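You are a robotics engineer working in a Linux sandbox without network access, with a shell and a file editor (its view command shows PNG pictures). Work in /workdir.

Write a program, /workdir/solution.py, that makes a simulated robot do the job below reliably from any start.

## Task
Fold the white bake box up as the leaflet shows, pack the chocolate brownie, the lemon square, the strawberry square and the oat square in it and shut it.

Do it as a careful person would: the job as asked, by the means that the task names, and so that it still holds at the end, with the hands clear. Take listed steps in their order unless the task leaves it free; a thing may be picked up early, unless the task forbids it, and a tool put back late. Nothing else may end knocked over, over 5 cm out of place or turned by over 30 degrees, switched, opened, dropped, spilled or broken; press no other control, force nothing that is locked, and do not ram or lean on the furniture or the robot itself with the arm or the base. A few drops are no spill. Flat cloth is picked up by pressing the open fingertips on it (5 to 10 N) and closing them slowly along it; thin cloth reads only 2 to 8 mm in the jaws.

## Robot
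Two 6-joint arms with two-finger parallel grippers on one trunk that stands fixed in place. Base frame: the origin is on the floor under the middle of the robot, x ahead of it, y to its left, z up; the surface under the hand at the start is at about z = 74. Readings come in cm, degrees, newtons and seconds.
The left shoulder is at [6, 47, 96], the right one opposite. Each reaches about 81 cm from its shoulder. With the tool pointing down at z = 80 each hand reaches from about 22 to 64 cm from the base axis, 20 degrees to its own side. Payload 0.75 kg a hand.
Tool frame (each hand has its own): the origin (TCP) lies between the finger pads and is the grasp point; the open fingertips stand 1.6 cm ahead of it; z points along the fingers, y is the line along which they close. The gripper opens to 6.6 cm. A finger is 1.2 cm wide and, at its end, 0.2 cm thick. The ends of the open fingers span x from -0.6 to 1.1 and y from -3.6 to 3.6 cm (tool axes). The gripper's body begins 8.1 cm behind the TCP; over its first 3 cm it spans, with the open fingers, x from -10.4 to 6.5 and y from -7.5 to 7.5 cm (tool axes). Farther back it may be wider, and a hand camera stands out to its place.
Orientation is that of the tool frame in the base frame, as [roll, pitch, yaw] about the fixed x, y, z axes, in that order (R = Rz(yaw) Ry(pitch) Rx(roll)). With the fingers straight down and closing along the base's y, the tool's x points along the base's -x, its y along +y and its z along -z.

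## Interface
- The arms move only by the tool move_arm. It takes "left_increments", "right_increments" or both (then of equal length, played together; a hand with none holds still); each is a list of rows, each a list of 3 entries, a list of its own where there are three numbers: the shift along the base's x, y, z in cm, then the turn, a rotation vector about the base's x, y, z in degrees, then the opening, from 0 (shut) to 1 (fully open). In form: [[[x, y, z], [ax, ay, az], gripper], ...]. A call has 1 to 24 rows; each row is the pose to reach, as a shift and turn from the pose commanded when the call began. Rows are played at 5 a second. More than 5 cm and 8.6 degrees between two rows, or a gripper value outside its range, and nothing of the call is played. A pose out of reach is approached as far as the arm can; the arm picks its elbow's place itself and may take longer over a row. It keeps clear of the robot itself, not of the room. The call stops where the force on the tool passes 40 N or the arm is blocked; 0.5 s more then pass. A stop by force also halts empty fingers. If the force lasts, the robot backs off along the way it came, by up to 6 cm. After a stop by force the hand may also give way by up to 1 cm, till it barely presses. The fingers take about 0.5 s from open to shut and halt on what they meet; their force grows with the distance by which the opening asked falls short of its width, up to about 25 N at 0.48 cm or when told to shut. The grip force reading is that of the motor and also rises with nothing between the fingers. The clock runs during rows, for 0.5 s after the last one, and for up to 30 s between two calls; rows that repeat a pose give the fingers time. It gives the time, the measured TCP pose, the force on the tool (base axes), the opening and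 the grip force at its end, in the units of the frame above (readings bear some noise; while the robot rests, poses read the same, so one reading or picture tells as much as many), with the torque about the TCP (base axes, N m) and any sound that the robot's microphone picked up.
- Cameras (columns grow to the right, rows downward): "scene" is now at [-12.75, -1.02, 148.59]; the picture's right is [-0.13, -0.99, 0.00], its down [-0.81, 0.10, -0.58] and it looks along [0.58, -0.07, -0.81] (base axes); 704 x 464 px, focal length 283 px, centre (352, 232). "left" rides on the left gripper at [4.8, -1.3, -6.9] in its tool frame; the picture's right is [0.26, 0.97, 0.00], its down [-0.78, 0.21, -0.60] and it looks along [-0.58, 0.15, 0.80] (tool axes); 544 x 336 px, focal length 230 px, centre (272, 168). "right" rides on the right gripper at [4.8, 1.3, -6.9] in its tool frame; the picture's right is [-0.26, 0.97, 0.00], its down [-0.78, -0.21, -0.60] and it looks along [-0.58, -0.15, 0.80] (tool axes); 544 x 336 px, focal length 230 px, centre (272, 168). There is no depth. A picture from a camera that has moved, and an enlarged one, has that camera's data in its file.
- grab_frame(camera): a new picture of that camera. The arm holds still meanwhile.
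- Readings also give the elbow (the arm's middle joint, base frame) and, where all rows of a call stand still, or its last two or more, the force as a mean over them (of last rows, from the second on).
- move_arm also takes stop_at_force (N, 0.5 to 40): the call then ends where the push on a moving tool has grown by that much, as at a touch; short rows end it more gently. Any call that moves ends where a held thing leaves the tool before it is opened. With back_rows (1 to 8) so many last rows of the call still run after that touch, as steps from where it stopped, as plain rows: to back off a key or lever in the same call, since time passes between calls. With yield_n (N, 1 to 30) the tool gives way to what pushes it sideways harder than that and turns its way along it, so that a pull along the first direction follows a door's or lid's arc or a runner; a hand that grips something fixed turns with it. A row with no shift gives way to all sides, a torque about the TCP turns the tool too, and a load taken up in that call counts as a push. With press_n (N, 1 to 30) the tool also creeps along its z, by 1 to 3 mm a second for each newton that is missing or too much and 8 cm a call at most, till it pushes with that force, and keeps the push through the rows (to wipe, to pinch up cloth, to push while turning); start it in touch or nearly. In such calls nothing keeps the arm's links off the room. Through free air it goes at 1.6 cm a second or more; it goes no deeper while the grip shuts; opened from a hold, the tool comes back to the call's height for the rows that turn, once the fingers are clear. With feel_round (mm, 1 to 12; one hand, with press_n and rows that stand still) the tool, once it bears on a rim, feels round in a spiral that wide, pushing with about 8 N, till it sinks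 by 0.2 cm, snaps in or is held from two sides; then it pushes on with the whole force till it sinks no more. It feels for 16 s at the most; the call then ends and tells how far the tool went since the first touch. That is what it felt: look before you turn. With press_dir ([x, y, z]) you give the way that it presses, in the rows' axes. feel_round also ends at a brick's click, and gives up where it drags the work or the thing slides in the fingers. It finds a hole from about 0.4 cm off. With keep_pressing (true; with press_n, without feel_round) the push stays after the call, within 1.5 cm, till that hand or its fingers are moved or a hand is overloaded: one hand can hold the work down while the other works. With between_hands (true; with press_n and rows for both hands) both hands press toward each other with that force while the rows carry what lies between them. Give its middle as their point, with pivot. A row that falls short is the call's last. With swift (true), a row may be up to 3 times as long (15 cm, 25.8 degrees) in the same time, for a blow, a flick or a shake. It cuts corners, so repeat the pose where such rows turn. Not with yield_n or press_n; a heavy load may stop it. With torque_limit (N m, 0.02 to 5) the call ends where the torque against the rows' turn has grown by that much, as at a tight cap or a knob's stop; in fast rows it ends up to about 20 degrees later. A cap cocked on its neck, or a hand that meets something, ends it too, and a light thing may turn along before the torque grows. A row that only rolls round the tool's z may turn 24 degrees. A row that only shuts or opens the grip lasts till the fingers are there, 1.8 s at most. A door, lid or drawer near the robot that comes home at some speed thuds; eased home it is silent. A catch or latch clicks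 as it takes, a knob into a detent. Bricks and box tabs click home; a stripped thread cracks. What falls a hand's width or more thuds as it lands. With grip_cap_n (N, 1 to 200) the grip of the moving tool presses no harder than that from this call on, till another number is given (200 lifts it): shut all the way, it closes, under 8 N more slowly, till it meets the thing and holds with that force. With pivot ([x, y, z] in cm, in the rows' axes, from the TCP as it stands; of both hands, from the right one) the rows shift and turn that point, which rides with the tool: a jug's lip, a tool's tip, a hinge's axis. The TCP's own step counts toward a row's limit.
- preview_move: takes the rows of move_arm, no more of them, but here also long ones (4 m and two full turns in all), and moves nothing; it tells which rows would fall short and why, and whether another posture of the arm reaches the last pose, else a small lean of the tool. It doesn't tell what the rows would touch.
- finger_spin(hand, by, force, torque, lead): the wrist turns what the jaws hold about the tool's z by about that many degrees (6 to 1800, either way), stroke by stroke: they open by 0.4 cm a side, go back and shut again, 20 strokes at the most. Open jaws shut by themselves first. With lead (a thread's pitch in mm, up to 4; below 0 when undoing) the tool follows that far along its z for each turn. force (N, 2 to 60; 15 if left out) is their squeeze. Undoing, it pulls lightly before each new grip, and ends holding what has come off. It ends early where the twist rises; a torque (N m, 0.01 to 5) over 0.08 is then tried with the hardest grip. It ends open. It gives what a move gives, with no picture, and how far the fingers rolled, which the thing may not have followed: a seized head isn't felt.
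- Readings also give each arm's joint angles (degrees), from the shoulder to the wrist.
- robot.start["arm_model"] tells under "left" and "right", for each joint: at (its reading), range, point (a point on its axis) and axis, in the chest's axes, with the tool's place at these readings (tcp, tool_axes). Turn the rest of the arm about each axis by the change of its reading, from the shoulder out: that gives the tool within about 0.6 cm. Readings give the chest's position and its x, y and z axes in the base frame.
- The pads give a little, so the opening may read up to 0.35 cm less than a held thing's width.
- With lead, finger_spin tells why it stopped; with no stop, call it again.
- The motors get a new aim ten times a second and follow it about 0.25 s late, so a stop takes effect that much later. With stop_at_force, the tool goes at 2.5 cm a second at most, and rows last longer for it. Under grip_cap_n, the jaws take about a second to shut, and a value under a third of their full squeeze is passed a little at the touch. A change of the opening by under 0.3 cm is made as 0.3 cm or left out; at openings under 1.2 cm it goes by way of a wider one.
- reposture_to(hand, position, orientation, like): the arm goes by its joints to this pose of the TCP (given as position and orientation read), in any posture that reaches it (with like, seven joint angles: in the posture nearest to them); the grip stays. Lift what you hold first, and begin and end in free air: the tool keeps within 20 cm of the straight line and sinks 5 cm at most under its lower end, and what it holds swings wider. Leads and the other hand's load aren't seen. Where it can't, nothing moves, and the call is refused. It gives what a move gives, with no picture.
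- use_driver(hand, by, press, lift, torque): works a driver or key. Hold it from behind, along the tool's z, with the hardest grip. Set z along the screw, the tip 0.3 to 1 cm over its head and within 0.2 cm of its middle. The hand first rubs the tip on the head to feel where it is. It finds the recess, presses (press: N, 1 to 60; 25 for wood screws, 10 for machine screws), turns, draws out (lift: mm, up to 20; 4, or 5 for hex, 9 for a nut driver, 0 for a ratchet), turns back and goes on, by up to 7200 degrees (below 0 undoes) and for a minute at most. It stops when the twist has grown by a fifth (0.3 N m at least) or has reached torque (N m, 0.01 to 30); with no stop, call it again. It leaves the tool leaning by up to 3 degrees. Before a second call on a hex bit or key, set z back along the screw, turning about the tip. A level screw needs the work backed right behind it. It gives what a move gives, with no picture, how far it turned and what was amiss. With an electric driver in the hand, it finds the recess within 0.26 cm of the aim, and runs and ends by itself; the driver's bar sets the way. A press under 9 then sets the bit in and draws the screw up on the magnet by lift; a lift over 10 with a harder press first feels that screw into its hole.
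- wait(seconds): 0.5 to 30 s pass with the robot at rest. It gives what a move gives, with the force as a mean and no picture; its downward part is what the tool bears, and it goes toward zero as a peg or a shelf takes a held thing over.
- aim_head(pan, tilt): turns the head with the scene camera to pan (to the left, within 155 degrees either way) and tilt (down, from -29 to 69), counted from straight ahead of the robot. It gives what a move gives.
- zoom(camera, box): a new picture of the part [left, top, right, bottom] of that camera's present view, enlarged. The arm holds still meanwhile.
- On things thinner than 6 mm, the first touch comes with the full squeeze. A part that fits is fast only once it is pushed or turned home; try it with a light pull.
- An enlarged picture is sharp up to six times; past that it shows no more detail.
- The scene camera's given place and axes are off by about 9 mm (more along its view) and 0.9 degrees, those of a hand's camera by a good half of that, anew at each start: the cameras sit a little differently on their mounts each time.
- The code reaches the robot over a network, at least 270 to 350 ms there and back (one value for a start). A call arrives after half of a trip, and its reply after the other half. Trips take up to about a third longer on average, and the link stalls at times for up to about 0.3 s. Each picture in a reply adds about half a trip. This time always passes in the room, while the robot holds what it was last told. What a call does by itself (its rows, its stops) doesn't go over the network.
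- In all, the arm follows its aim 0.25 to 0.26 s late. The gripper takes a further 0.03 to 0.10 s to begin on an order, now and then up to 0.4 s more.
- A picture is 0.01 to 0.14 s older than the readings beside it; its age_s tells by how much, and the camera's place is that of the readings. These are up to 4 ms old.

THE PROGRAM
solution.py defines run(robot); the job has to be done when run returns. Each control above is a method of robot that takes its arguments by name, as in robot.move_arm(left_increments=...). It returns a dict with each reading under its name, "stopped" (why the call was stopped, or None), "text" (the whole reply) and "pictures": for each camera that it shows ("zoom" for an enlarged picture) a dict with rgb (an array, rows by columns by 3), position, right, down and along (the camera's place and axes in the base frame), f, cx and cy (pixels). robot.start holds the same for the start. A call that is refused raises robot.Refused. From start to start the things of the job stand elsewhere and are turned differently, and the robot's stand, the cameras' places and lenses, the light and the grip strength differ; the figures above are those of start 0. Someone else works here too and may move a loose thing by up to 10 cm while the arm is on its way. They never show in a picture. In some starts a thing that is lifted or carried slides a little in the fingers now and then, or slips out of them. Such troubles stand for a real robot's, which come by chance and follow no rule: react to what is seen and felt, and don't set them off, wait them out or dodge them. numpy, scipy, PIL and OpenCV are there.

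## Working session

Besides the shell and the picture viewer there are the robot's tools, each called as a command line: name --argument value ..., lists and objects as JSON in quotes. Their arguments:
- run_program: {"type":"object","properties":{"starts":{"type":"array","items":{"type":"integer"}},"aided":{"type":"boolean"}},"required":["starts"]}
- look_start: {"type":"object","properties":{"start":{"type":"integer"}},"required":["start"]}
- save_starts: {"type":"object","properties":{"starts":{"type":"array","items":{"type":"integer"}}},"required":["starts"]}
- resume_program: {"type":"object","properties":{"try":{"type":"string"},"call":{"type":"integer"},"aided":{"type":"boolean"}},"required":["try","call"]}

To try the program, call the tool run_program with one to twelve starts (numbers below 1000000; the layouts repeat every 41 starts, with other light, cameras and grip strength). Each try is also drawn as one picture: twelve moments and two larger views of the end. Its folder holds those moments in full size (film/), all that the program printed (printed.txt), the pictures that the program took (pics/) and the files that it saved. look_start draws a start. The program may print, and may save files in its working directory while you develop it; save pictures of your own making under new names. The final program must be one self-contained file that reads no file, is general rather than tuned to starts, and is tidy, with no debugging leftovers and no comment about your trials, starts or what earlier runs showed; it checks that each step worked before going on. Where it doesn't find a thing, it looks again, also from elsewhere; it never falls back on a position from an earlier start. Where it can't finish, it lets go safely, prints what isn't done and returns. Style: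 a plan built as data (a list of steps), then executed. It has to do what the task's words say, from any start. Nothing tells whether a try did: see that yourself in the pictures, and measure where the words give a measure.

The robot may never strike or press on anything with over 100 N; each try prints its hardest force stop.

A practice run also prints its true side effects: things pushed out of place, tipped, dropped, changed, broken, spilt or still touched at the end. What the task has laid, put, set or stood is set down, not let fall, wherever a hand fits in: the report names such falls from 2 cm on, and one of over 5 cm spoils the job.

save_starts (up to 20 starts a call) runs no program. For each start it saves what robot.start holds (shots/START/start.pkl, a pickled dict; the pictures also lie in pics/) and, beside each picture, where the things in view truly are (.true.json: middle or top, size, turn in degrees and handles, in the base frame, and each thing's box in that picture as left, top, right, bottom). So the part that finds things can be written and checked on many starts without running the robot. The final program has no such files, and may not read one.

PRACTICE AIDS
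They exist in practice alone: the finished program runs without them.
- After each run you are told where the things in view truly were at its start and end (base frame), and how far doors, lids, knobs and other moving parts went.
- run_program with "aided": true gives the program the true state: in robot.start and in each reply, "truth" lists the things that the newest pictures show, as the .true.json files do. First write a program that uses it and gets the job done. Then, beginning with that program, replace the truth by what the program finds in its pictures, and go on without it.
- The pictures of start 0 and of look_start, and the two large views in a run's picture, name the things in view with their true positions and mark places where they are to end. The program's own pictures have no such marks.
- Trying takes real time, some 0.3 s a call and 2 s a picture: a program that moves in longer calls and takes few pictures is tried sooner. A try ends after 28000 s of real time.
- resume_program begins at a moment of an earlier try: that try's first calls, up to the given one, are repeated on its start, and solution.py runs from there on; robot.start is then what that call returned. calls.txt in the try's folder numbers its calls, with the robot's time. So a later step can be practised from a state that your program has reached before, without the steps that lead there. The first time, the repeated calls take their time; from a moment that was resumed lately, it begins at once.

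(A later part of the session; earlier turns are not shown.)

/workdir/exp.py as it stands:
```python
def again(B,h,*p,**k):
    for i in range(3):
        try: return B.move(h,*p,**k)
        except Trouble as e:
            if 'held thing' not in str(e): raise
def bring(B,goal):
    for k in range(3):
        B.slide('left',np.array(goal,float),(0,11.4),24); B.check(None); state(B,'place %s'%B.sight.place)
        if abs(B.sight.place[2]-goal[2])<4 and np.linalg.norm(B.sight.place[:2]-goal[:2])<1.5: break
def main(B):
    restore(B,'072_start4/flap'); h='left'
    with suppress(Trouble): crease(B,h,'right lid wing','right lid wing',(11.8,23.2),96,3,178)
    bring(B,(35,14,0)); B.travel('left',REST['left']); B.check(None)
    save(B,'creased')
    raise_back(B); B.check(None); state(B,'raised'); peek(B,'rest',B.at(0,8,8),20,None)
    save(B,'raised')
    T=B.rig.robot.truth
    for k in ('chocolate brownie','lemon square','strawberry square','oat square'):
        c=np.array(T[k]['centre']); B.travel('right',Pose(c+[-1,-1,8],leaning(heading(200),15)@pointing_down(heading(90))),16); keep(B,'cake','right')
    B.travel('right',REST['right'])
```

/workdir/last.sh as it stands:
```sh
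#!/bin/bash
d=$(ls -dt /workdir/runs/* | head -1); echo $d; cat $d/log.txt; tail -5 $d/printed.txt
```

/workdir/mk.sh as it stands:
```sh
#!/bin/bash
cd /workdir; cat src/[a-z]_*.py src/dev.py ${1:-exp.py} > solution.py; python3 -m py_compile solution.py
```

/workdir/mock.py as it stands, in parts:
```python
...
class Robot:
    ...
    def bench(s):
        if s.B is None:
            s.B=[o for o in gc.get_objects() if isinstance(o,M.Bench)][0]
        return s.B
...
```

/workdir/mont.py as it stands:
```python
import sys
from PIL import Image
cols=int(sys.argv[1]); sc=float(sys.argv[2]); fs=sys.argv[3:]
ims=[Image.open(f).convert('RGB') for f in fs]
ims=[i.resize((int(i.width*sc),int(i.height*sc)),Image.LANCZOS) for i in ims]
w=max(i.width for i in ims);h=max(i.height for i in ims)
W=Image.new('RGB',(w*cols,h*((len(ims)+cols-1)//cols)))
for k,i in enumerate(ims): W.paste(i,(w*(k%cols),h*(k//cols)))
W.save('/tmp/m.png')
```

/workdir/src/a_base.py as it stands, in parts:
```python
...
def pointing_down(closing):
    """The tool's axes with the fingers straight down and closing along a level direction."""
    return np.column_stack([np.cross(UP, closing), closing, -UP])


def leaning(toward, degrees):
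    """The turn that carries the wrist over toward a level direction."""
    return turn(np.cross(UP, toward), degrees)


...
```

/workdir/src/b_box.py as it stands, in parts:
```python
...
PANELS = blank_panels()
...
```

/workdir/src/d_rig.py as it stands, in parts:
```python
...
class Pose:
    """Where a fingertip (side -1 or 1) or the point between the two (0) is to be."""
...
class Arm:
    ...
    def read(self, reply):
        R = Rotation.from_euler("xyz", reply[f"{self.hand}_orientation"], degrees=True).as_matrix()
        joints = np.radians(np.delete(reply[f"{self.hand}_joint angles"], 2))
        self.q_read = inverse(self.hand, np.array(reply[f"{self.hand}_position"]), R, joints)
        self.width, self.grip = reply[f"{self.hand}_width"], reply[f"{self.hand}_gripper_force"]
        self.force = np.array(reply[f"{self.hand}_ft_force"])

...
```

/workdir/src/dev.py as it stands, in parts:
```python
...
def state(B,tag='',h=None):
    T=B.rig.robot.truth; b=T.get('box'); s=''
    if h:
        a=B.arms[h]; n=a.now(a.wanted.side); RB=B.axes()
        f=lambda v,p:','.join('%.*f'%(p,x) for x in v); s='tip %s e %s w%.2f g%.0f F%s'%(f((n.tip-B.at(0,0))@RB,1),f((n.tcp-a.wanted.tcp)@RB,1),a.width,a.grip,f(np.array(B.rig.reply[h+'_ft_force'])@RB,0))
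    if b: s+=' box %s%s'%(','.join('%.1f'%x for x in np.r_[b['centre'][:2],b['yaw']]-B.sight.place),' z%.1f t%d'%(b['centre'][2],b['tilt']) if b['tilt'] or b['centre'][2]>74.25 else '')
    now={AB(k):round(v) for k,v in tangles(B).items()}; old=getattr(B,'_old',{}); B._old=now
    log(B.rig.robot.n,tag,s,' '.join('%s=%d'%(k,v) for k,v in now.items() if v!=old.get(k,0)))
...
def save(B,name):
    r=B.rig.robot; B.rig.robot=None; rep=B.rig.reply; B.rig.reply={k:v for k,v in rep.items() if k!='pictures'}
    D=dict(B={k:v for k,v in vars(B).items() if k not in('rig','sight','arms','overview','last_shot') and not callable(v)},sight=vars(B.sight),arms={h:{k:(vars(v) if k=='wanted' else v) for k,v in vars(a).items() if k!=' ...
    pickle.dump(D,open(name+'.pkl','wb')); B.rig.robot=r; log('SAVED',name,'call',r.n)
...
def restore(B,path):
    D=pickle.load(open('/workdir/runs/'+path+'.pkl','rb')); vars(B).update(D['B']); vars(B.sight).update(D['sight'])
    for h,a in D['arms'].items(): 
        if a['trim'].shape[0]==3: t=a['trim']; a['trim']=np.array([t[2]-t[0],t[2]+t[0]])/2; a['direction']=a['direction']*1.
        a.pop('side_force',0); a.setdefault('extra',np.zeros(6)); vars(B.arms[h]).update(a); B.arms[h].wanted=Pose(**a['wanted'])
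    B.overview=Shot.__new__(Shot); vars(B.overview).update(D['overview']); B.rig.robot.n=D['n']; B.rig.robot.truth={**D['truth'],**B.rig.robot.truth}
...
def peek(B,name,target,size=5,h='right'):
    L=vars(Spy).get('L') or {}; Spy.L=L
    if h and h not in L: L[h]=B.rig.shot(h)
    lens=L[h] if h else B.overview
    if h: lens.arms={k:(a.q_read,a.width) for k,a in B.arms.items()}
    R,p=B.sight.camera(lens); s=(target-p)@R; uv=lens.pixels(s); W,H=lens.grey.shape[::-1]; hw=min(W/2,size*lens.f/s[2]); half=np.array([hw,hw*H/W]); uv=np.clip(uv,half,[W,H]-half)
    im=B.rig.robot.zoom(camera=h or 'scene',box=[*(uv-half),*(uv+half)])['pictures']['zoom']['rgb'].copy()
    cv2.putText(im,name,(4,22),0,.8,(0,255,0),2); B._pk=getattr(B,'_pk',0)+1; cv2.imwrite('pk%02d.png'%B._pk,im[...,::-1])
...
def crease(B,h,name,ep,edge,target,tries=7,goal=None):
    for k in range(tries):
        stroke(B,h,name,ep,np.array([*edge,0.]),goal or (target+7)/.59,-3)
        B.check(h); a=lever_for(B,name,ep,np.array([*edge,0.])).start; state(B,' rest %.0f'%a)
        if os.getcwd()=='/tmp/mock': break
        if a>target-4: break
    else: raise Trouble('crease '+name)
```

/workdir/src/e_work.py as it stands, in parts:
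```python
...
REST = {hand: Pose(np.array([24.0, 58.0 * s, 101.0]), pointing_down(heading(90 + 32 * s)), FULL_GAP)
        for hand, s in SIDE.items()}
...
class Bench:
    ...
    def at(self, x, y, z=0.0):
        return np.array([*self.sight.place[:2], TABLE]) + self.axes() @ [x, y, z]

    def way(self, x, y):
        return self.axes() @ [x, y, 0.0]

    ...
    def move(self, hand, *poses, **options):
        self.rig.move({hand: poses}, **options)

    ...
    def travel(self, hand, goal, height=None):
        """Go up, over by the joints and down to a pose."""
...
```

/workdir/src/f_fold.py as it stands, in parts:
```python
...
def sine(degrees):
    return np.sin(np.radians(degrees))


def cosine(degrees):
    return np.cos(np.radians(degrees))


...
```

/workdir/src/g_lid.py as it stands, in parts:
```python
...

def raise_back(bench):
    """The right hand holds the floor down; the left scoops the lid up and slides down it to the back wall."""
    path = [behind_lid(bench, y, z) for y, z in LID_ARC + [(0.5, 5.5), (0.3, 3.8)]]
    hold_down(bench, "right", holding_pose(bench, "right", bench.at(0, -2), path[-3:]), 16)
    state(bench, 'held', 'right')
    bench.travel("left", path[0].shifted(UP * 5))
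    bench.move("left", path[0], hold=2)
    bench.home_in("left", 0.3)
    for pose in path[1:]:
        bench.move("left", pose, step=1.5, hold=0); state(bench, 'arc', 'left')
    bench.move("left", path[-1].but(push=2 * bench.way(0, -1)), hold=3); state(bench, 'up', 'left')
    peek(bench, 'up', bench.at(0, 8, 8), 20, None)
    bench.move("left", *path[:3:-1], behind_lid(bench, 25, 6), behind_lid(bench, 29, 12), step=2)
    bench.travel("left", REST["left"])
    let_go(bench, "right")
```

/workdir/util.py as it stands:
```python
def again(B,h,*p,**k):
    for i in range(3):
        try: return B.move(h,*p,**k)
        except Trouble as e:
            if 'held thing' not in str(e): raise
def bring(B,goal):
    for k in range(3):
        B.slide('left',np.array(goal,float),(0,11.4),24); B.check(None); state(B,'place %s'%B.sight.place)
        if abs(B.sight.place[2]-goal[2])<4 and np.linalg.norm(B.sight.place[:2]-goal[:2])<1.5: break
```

resume_program --try "072_start4" --call 601 --aided true

```text
start 4: the program ran to its end; ended at 1474 s after 66 calls; force stops 0; side effects: none; picture: runs/073_start4/film.png
truly, at the start (base frame, cm): white bake box middle [34.0, 7.1, 74.1], turned -34.0 degrees; chocolate brownie middle [54.0, -15.1, 76.2], turned -172.0 degrees; white bake box inside top [34.1, 7.2, 74.3], turned -34.0 degrees; lemon square middle [55.6, -23.2, 76.2], turned -179.0 degrees; strawberry square middle [55.6, -31.4, 76.2], turned -173.0 degrees; oat square middle [57.1, -39.5, 76.2], turned -177.0 degrees; slate board middle [55.6, -27.3, 74.6], turned -175.0 degrees; white bake box front wall middle [27.7, -2.1, 74.1], turned to -0.0 degrees (shut 90.0, open 0.0); white bake box wall top middle [26.1, -4.4, 74.1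], turned to -0.0 degrees (shut 90.0, open 0.0); white bake box left side middle [25.3, 13.1, 74.1], turned to 0.0 degrees (shut 90.0, open 0.0); white bake box right front ear middle [36.4, -8.2, 74.1], turned to -0.0 degrees (shut 90.0, open 0.0); white bake box inner wall middle [24.6, -6.7, 74.1], turned to 0.0 degrees (shut 90.0, open 0.0); white bake box right side middle [42.8, 1.1, 74.1], turned to 0.0 degrees (shut 90.0, open 0.0); white bake box back wall middle [40.3, 16.2, 74.1], turned to -0.0 degrees (shut 90.0, open 0.0); white bake box left back ear middle [31.6, 22.2, 74.1], turned to 0.0 degrees (shut 90.0, open 0.0); white bake box right back ear middle [49.0, 10.2, 74.1], turned to 0.0 degrees (shut 90.0, open 0.0)
truly, at the end (base frame, cm): white bake box middle [36.0, 14.2, 74.2], turned 3.0 degrees; chocolate brownie middle [54.0, -15.1, 76.2], turned -172.0 degrees; white bake box inside top [36.0, 14.4, 74.3], turned 3.0 degrees; lemon square middle [55.6, -23.2, 76.2], turned -179.0 degrees; strawberry square middle [55.6, -31.4, 76.2], turned -173.0 degrees; oat square middle [57.1, -39.5, 76.2], turned -177.0 degrees; white bake box lid flap middle [34.3, 45.1, 75.9], turned to 58.0 degrees (shut 90.0, open 0.0); white bake box left lid wing middle [27.3, 35.8, 76.0], turned to 96.1 degrees (shut 90.0, open 0.0); white bake box lid middle [34.8, 35.9, 74.1], turned to 0.0 degrees (shut 90.0, open 0.0); white bake box right lid wing middle [42.3, 36.7, 76.0], turned to 95.6 degrees (shut 90.0, open 0.0); cutlery cup middle [47.7, -83.0, 79.0], turned -90.0 degrees
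truly, parts that move: white bake box front wall turns from 90 (shut) to 0 (open) degrees: -0 at the start, -0 to 89.4 on the way, 89.4 at the end; white bake box wall top turns from 90 (shut) to 0 (open) degrees: -0 at the start, -0 to 86.5 on the way, 86.2 at the end; white bake box left side turns from 90 (shut) to 0 (open) degrees: 0 at the start, 0 to 89.1 on the way, 89 at the end; white bake box right front ear turns from 90 (shut) to 0 (open) degrees: -0 at the start, -0 to 89.6 on the way, 89.6 at the end; white bake box inner wall turns from 90 (shut) to 0 (open) degrees: 0 at the start, 0 to 92.9 on the way, 92.9 at the end; white bake box right side turns from 90 (shut) to 0 (open) degrees: 0 at the start, 0 to 89.1 on the way, 89 at the end; white bake box back wall turns from 90 (shut) to 0 (open) degrees: -0 at the start, -0.1 to -0 on the way, -0 at the end; white bake box left back ear turns from 90 (shut) to 0 (open) degrees: 0 at the start, 0 to 92.6 on the way, 92.2 at the end
```

```bash
cd /workdir; ./last.sh | cut -c1-135 | grep -v "look failed" | head -50; python3 mont.py 2 0.8 runs/073*/pk*.png
```

```text
/workdir/runs/073_start4
610 rlw k5 77 r32 88 w6.24 tip 3.1,23.1,0.4 e -0.1,-0.0,-0.1 w6.36 g0 F7,2,15 box 0.3,0.2,0.4 rlw=84
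611  flat w4.27 tip 3.1,23.1,0.4 e -0.2,-0.0,-0.1 w4.12 g0 F9,-1,19 box 0.2,0.1,0.4 rlw=116
612  flat w2.83 tip 3.1,23.1,0.4 e -0.1,-0.0,-0.1 w2.76 g0 F6,2,15 box 0.2,0.1,0.4 rlw=141
613  flat w1.83 tip 2.8,23.1,0.4 e -0.4,-0.0,-0.0 w1.92 g0 F-4,2,19 box -0.1,0.1,0.4 rlw=172
617  rest 96  box 0.5,0.2,0.0 rlw=96
621 slid tip -1.2,14.7,0.3 e -0.1,0.2,-0.0 w6.56 g0 F-1,0,16 box -1.4,2.9,-2.0 
623 place [35.91 13.85  5.  ]  box 0.5,0.2,0.0 
626 slid tip -0.2,11.7,0.3 e -0.3,0.1,-0.0 w6.56 g0 F-4,1,13 box 0.1,0.4,-2.0 
628 place [35.51 14.05  3.  ]  box 0.5,0.2,0.0 
SAVED creased call 631
holder 0.7557665880838765 [-0.    0.42 -0.91] [-0.    0.91  0.42]
634 held tip -0.0,-2.2,0.5 e -0.0,-0.2,-0.1 w6.52 g0 F-1,-2,9 box 0.4,0.1,-0.2 rfe=90
638 arc tip 0.1,31.3,1.7 e 0.1,0.1,0.3 w0.00 g18 F3,2,-3 box 0.4,0.1,-0.2 lf=61
639 arc tip 0.1,30.5,3.8 e 0.1,0.2,0.3 w0.00 g18 F3,3,-4 box 0.4,0.1,-0.2 lf=70 lid=3
640 arc tip 0.0,29.4,7.3 e 0.0,0.2,0.3 w0.00 g18 F3,3,-2 box 0.4,0.1,-0.2 lf=73 lid=9
641 arc tip -0.0,26.8,11.3 e -0.0,0.1,0.3 w0.00 g18 F5,1,-4 box 0.4,0.1,-0.2 lf=58 lid=0
642 arc tip -0.0,22.8,14.2 e -0.0,0.2,0.2 w0.00 g18 F-0,1,-3 box 0.4,0.1,-0.2 
643 arc tip -0.0,17.8,15.2 e -0.0,0.2,0.2 w0.00 g17 F-0,0,-3 box 0.4,0.1,-0.2 
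644 arc tip -0.0,12.9,12.5 e -0.0,0.2,0.0 w0.00 g18 F-3,2,2 box 0.4,0.1,-0.2 
645 arc tip -0.1,10.1,8.5 e -0.1,0.2,-0.0 w0.00 g18 F-2,1,1 box 0.4,0.1,-0.2 
646 arc tip -0.2,9.4,5.4 e -0.2,0.2,-0.1 w0.00 g18 F-2,1,3 box 0.4,0.1,-0.2 
647 arc tip -0.3,9.1,3.7 e -0.3,0.2,-0.1 w0.00 g18 F-2,1,1 box 0.4,0.1,-0.2 
648 up tip -0.3,9.0,3.7 e -0.3,0.1,-0.1 w0.00 g17 F-2,1,1 box 0.4,0.1,-0.2 
656 raised  box 0.4,0.1,-0.1 
SAVED raised call 657
```

View /tmp/m.png

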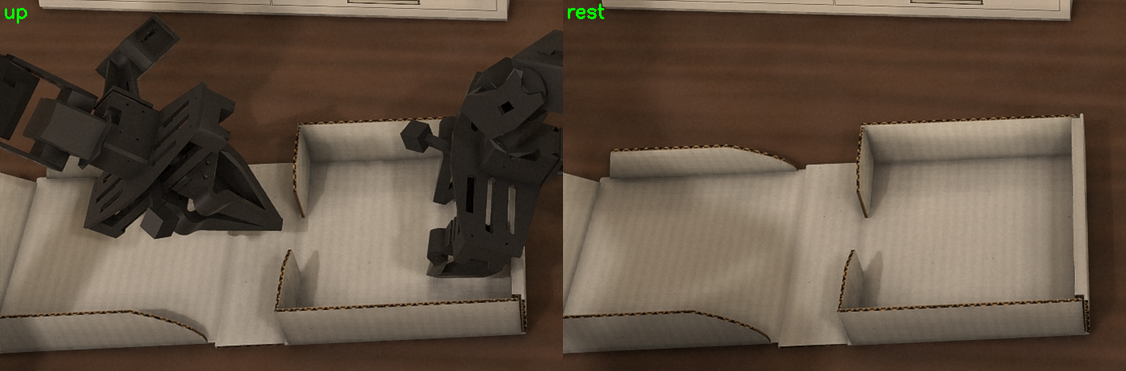

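```bash
cd /workdir
python3 - <<'E'
s=open('src/g_lid.py').read()
a=s.index('LID_ARC'); b=s.index('def raise_back')
s=s[:a]+'''LID_WEDGE = [(-5, 24.5, 1.0), (-5, 22.4, 1.0), (5, 20.7, 1.1), (0, 19.9, 1.3)]
LID_ARC = [(0, 19.1, 3.5), (0, 17.1, 7.7), (0, 14.0, 11.3), (0, 9.5, 13.2), (0, 4.5, 12.0), (0, 1.3, 8.5)]


def behind_lid(bench, x, y, z, gap=0.0, lean=51.0, upper=True):
    """The left hand, leaning away from the box, with a fingertip at (y, z) from the back wall's crease."""
    R = leaning(bench.way(0, 1), lean) @ pointing_down(bench.way(0, 1))
    return Pose(bench.at(x, PANELS["back wall"].crease[1] + y, z), R, gap, -1 if upper else 1)


'''+s[b:]
s=s.replace("behind_lid(bench, y, z) for y, z in LID_ARC + [(0.5, 5.5), (0.3, 3.8)]]","behind_lid(bench, *at) for at in LID_WEDGE + LID_ARC + [(0, 0.5, 5.5), (0, 0.3, 3.8)]]")
s=s.replace('''    bench.move("left", *path[:3:-1], behind_lid(bench, 25, 6), behind_lid(bench, 29, 12), step=2)
''','''    for pose in path[:3:-1]:
        bench.move("left", pose, step=1.5, hold=0); state(bench, 'back', 'left')
    bench.move("left", behind_lid(bench, 0, 25, 2), behind_lid(bench, 0, 29, 12), step=2)
''')
open('src/g_lid.py','w').write(s)
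E
cat > main.py <<'E'
def main(B):
    restore(B,'073_start4/creased')
    raise_back(B); B.check(None); state(B,'raised'); peek(B,'rest',B.at(0,12,4),22,None)
    save(B,'raised')
E
cat util.py main.py > exp.py; ./mk.sh; python3 mock.py 4 2>&1 | tail -1
```

```text
mock ok; limit rows 0 [] []
```

resume_program --try "073_start4" --call 631 --aided true

```text
start 4: the program ran to its end; ended at 1464 s after 34 calls; force stops 0; side effects: none; picture: runs/074_start4/film.png
truly, at the start (base frame, cm): white bake box middle [34.0, 7.1, 74.1], turned -34.0 degrees; chocolate brownie middle [54.0, -15.1, 76.2], turned -172.0 degrees; white bake box inside top [34.1, 7.2, 74.3], turned -34.0 degrees; lemon square middle [55.6, -23.2, 76.2], turned -179.0 degrees; strawberry square middle [55.6, -31.4, 76.2], turned -173.0 degrees; oat square middle [57.1, -39.5, 76.2], turned -177.0 degrees; slate board middle [55.6, -27.3, 74.6], turned -175.0 degrees; white bake box front wall middle [27.7, -2.1, 74.1], turned to -0.0 degrees (shut 90.0, open 0.0); white bake box wall top middle [26.1, -4.4, 74.1], turned to -0.0 degrees (shut 90.0, open 0.0); white bake box left side middle [25.3, 13.1, 74.1], turned to 0.0 degrees (shut 90.0, open 0.0); white bake box right front ear middle [36.4, -8.2, 74.1], turned to -0.0 degrees (shut 90.0, open 0.0); white bake box inner wall middle [24.6, -6.7, 74.1], turned to 0.0 degrees (shut 90.0, open 0.0); white bake box right side middle [42.8, 1.1, 74.1], turned to 0.0 degrees (shut 90.0, open 0.0); white bake box back wall middle [40.3, 16.2, 74.1], turned to -0.0 degrees (shut 90.0, open 0.0); white bake box left back ear middle [31.6, 22.2, 74.1], turned to 0.0 degrees (shut 90.0, open 0.0); white bake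 box right back ear middle [49.0, 10.2, 74.1], turned to 0.0 degrees (shut 90.0, open 0.0)
truly, at the end (base frame, cm): white bake box middle [35.9, 13.4, 74.1], turned 5.0 degrees; chocolate brownie middle [54.0, -15.1, 76.2], turned -172.0 degrees; white bake box inside top [35.9, 13.6, 74.3], turned 5.0 degrees; lemon square middle [55.6, -23.2, 76.2], turned -179.0 degrees; strawberry square middle [55.6, -31.4, 76.2], turned -173.0 degrees; oat square middle [57.1, -39.5, 76.2], turned -177.0 degrees; white bake box lid flap middle [34.4, 30.2, 92.0], turned to 46.3 degrees (shut 90.0, open 0.0); white bake box lid middle [34.5, 29.0, 82.5], turned to 69.2 degrees (shut 90.0, open 0.0); white bake box left lid wing middle [27.2, 26.6, 83.3], turned to 96.3 degrees (shut 90.0, open 0.0); white bake box right lid wing middle [42.2, 28.0, 83.3], turned to 95.6 degrees (shut 90.0, open 0.0); cutlery cup middle [47.7, -83.0, 79.0], turned -90.0 degrees
truly, parts that move: white bake box front wall turns from 90 (shut) to 0 (open) degrees: -0 at the start, -0 to 89.4 on the way, 89.4 at the end; white bake box wall top turns from 90 (shut) to 0 (open) degrees: -0 at the start, -0 to 86.3 on the way, 86.2 at the end; white bake box left side turns from 90 (shut) to 0 (open) degrees: 0 at the start, 0 to 89 on the way, 89 at the end; white bake box right front ear turns from 90 (shut) to 0 (open) degrees: -0 at the start, -0 to -0 on the way, -0 at the end; white bake box inner wall turns from 90 (shut) to 0 (open) degrees: 0 at the start, 0 to 92.9 on the way, 92.9 at the end; white bake box right side turns from 90 (shut) to 0 (open) degrees: 0 at the start, 0 to 89 on the way, 89 at the end; white bake box back wall turns from 90 (shut) to 0 (open) degrees: -0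 at the start, -0 to 16.1 on the way, 5.4 at the end; white bake box left back ear turns from 90 (shut) to 0 (open) degrees: 0 at the start, 0 to 162.6 on the way, 93.6 at the end
```

```bash
cd /workdir; ./last.sh | cut -c1-135 | grep -v "look failed" | head -50; python3 mont.py 2 0.8 runs/074*/pk*.png
```

```text
/workdir/runs/074_start4
holder 0.7557665880838765 [-0.    0.42 -0.91] [-0.    0.91  0.42]
634 held tip 0.1,-2.1,0.5 e 0.1,-0.0,-0.1 w6.48 g0 F6,7,9 box 0.4,0.1,-0.2 
638 arc tip -5.0,31.1,1.3 e -0.0,0.1,0.3 w0.00 g18 F2,1,-3 box 0.4,0.1,-0.2 
639 arc tip 4.6,29.4,1.1 e -0.4,0.1,0.0 w0.00 g18 F-4,1,2 box 0.9,-0.2,-4.2 bw=1 lf=60 lid=2
640 arc tip 0.8,29.3,1.7 e 0.7,0.7,0.4 w0.00 g18 F4,13,-1 box 0.3,-0.5,1.8 bw=2 lid=4
641 arc tip 0.4,28.6,3.8 e 0.3,0.9,0.3 w0.00 g18 F4,11,-2 box 0.3,-0.7,1.8 bw=3 lid=10
642 arc tip 0.1,26.1,8.0 e 0.1,0.4,0.3 w0.00 g18 F4,5,-1 box 0.3,-0.8,1.8 bw=8 lf=58 lid=24
643 arc tip 0.0,22.9,11.6 e 0.0,0.3,0.3 w0.00 g17 F4,2,-2 box 0.3,-0.8,1.8 bw=14 lid=33
644 arc tip 0.0,18.3,13.4 e 0.0,0.2,0.2 w0.00 g18 F0,1,-3 box 0.3,-0.8,1.8 lid=51
645 arc tip -0.1,13.4,12.0 e -0.1,0.2,-0.0 w0.00 g18 F-4,2,1 box 0.3,-0.8,1.8 bw=13 lid=74
646 arc tip -0.0,10.5,8.4 e -0.0,0.5,-0.1 w0.00 g18 F-3,6,3 box 0.3,-0.8,1.8 bw=16 lbe=108 rbe=112 lid=92
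647 arc tip 0.1,9.5,5.6 e 0.1,0.4,0.1 w0.00 g18 F-1,2,5 box 0.3,-0.8,1.8 bw=9 lbe=154 rbe=154 llw=104 lid=116 rlw=104
648 arc tip 0.1,9.0,4.8 e 0.1,0.0,1.0 w0.00 g18 F-10,10,24 box 0.3,-0.8,1.8 bw=6 lbe=162 rbe=162 llw=105 lf=48 lid=127 rlw=105
649 up tip 0.2,8.8,4.8 e 0.1,-0.1,1.0 w0.00 g18 F-9,9,23 box 0.3,-0.8,1.8 bw=8 lbe=163 rbe=163 lf=42
651 back tip 0.2,8.8,4.8 e 0.2,-0.1,1.0 w0.00 g18 F-8,8,21 box 0.3,-0.8,1.8 rbe=162 rlw=106
652 back tip -0.1,9.1,5.7 e -0.1,0.0,0.2 w0.00 g18 F2,-0,-4 box 0.3,-0.8,1.8 bw=10 llw=106 lid=118
653 back tip -0.1,10.0,8.7 e -0.1,0.1,0.2 w0.00 g18 F2,-1,-3 box 0.3,-0.8,1.8 bw=8 llw=105 lid=102 rlw=105
654 back tip -0.1,13.1,12.2 e -0.1,-0.0,0.2 w0.00 g18 F3,-1,-2 box 0.3,-0.7,1.8 llw=96 lf=46 lid=82 rlw=96
655 back tip -0.0,18.0,13.4 e -0.0,-0.1,0.2 w0.00 g18 F-0,0,-3 box 0.3,-0.7,1.8 rbe=94 lid=69
656 back tip -0.2,22.6,11.4 e -0.1,-0.1,0.1 w0.00 g18 F-3,-2,1 box 0.3,-0.7,1.8 lbe=94
657 back tip -0.2,25.6,7.8 e -0.2,-0.1,0.1 w0.00 g18 F-3,-1,2 box 0.3,-0.7,1.8 bw=5
658 back tip -0.3,27.7,3.6 e -0.3,-0.1,0.1 w0.00 g18 F-1,-1,3 box 0.3,-0.7,1.8 
664 raised  box 0.4,0.2,-0.1 
SAVED raised call 665
```

View /tmp/m.png

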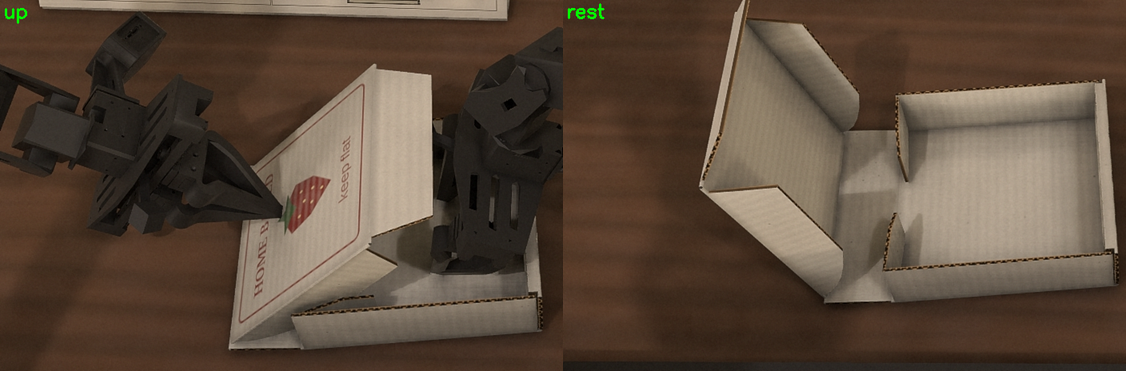

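```bash
cd /workdir
python3 - <<'E'
s=open('src/g_lid.py').read()
a=s.index('LID_WEDGE'); b=s.index('def behind_lid')
s=s[:a]+'''LID_ARC = [(-5, 5 + 16.4 * cosine(a) - 0.7 * sine(a), 0.15 + 16.4 * sine(a) + 0.7 * cosine(a)) for a in range(0, 61, 12)]
LID_DESCENT = [(5, 10.2, 13.3), (-5, 6.2, 11.0), (5, 4.3, 8.0), (-5, 3.3, 5.5), (3, 2.3, 3.6), (0, 1.2, 3.8), (0, 0.3, 3.8)]


'''+s[b:]
s=s.replace("LID_WEDGE + LID_ARC + [(0, 0.5, 5.5), (0, 0.3, 3.8)]]","[(-5, 23.5, 0.85)] + LID_ARC + LID_DESCENT]")
s=s.replace('bench.at(0, -2), path[-3:]), 16)','bench.at(0, -1), path[-3:]), 24)')
a=s.index("    for pose in path[:3:-1]:"); b=s.index('    bench.travel("left", REST')
s=s[:a]+'''    bench.move("left", behind_lid(bench, 0, 4, 3), step=1.5); state(bench, 'back', 'left')
    bench.move("left", behind_lid(bench, 0, 18, 3), behind_lid(bench, 0, 24, 10), step=2); state(bench, 'back', 'left')
'''+s[b:]
open('src/g_lid.py','w').write(s)
E
cat util.py main.py > exp.py; ./mk.sh; python3 mock.py 4 2>&1 | tail -1
```

```text
mock ok; limit rows 0 [] []
```

resume_program --try "073_start4" --call 631 --aided true

```text
start 4: the program ran to its end; ended at 1458 s after 28 calls; force stops 0; side effects: none; picture: runs/075_start4/film.png
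truly, at the start (base frame, cm): white bake box middle [34.0, 7.1, 74.1], turned -34.0 degrees; chocolate brownie middle [54.0, -15.1, 76.2], turned -172.0 degrees; white bake box inside top [34.1, 7.2, 74.3], turned -34.0 degrees; lemon square middle [55.6, -23.2, 76.2], turned -179.0 degrees; strawberry square middle [55.6, -31.4, 76.2], turned -173.0 degrees; oat square middle [57.1, -39.5, 76.2], turned -177.0 degrees; slate board middle [55.6, -27.3, 74.6], turned -175.0 degrees; white bake box front wall middle [27.7, -2.1, 74.1], turned to -0.0 degrees (shut 90.0, open 0.0); white bake box wall top middle [26.1, -4.4, 74.1], turned to -0.0 degrees (shut 90.0, open 0.0); white bake box left side middle [25.3, 13.1, 74.1], turned to 0.0 degrees (shut 90.0, open 0.0); white bake box right front ear middle [36.4, -8.2, 74.1], turned to -0.0 degrees (shut 90.0, open 0.0); white bake box inner wall middle [24.6, -6.7, 74.1], turned to 0.0 degrees (shut 90.0, open 0.0); white bake box right side middle [42.8, 1.1, 74.1], turned to 0.0 degrees (shut 90.0, open 0.0); white bake box back wall middle [40.3, 16.2, 74.1], turned to -0.0 degrees (shut 90.0, open 0.0); white bake box left back ear middle [31.6, 22.2, 74.1], turned to 0.0 degrees (shut 90.0, open 0.0); white bake box right back ear middle [49.0, 10.2, 74.1], turned to 0.0 degrees (shut 90.0, open 0.0)
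truly, at the end (base frame, cm): white bake box middle [37.6, 12.7, 74.1], turned -18.0 degrees; chocolate brownie middle [54.0, -15.1, 76.2], turned -172.0 degrees; white bake box inside top [37.7, 12.9, 74.3], turned -18.0 degrees; lemon square middle [55.6, -23.2, 76.2], turned -179.0 degrees; strawberry square middle [55.6, -31.4, 76.2], turned -173.0 degrees; oat square middle [57.1, -39.5, 76.2], turned -177.0 degrees; white bake box left lid wing middle [36.5, 35.8, 77.4], turned to 75.8 degrees (shut 90.0, open 0.0); white bake box lid flap middle [47.0, 41.7, 78.7], turned to 56.3 degrees (shut 90.0, open 0.0); white bake box lid middle [44.3, 33.3, 75.6], turned to 8.0 degrees (shut 90.0, open 0.0); cutlery cup middle [47.7, -83.0, 79.0], turned -90.0 degrees
truly, parts that move: white bake box front wall turns from 90 (shut) to 0 (open) degrees: -0 at the start, -0 to 89.4 on the way, 89.4 at the end; white bake box wall top turns from 90 (shut) to 0 (open) degrees: -0 at the start, -0 to 86.3 on the way, 86.2 at the end; white bake box left side turns from 90 (shut) to 0 (open) degrees: 0 at the start, 0 to 89 on the way, 89 at the end; white bake box right front ear turns from 90 (shut) to 0 (open) degrees: -0 at the start, -0 to -0 on the way, -0 at the end; white bake box inner wall turns from 90 (shut) to 0 (open) degrees: 0 at the start, 0 to 92.9 on the way, 92.9 at the end; white bake box right side turns from 90 (shut) to 0 (open) degrees: 0 at the start, 0 to 89 on the way, 89 at the end; white bake box back wall turns from 90 (shut) to 0 (open) degrees: -0 at the start, -0 to 19.2 on the way, 1.2 at the end; white bake box left back ear turns from 90 (shut) to 0 (open) degrees: 0 at the start, 0 to 92.2 on the way, 92 at the end
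```

```bash
cd /workdir; ./last.sh | cut -c1-135 | grep -v "look failed" | head -50; python3 mont.py 2 0.8 runs/075*/pk*.png
```

```text
/workdir/runs/075_start4
holder 0.9627843436391998 [-0.    0.42 -0.91] [-0.    0.91  0.42]
634 held tip -0.1,-1.1,0.4 e -0.1,-0.1,-0.1 w6.52 g0 F3,4,16 box 0.4,0.1,-0.2 
637 arc tip -5.1,30.3,1.0 e -0.1,0.2,0.2 w0.00 g18 F2,2,-3 box 0.8,-0.5,-0.2 lf=59
638 arc tip -5.0,29.6,4.5 e 0.0,0.1,0.2 w0.00 g19 F2,3,-4 box 0.8,-0.5,-0.2 bw=5 lf=60 lid=5
639 arc tip -5.0,28.5,7.7 e -0.0,0.1,0.3 w0.00 g18 F2,4,-3 box 0.8,-0.5,-0.2 bw=10 lf=63 lid=11
640 arc tip -5.0,26.7,10.6 e 0.0,0.2,0.2 w0.00 g18 F2,5,-2 box 0.8,-0.4,-0.2 bw=17 lid=15
641 arc tip -5.1,24.3,13.1 e -0.1,0.2,0.3 w0.00 g18 F3,5,-0 box 0.8,-0.4,-0.2 bw=19 lf=57 lid=26
642 arc tip -5.1,21.4,14.9 e -0.1,0.2,0.2 w0.00 g18 F1,3,-1 box 0.8,-0.4,-0.2 bw=12 lid=47
643 arc tip 5.2,19.6,14.1 e 0.1,0.7,0.8 w0.00 g18 F-11,14,18 box 2.7,-2.2,-17.2 bw=0 lid=60
644 arc tip -5.0,15.0,11.3 e 0.0,0.1,0.3 w0.00 g18 F4,0,-3 box 2.5,-2.1,-16.2 bw=1 lf=56 lid=20
645 arc tip 4.7,13.0,7.9 e -0.3,0.1,-0.1 w0.00 g18 F-4,0,1 box 2.5,-2.1,-16.2 
646 arc tip -5.0,12.1,5.7 e 0.0,0.2,0.2 w0.00 g18 F3,-0,-4 box 2.4,-2.0,-15.2 llw=76 lid=18
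647 arc tip 2.4,11.0,3.5 e -0.6,0.1,-0.1 w0.00 g18 F-5,2,2 box 2.5,-2.1,-18.2 bw=0 llw=132 lid=4
648 arc tip 0.0,10.0,4.0 e 0.0,0.1,0.2 w0.00 g18 F3,-1,-3 box 2.5,-2.1,-18.2 llw=102 lid=9
649 arc tip -0.2,9.2,3.7 e -0.2,0.2,-0.1 w0.00 g18 F-4,1,2 box 2.5,-2.1,-18.2 llw=103
650 up tip -0.2,9.1,3.7 e -0.2,0.1,-0.1 w0.00 g18 F-3,2,2 box 2.5,-2.1,-18.2 
652 back tip -0.3,12.6,3.0 e -0.3,-0.1,0.0 w0.00 g18 F1,-2,1 box 2.5,-2.0,-18.2 llw=96 lid=8
653 back tip -0.2,32.6,10.3 e -0.2,-0.0,0.3 w0.00 g18 F-1,-1,-3 box 2.2,-1.4,-21.2 bw=1 llw=76
658 raised  box 0.4,0.1,-0.0 
SAVED raised call 659
```

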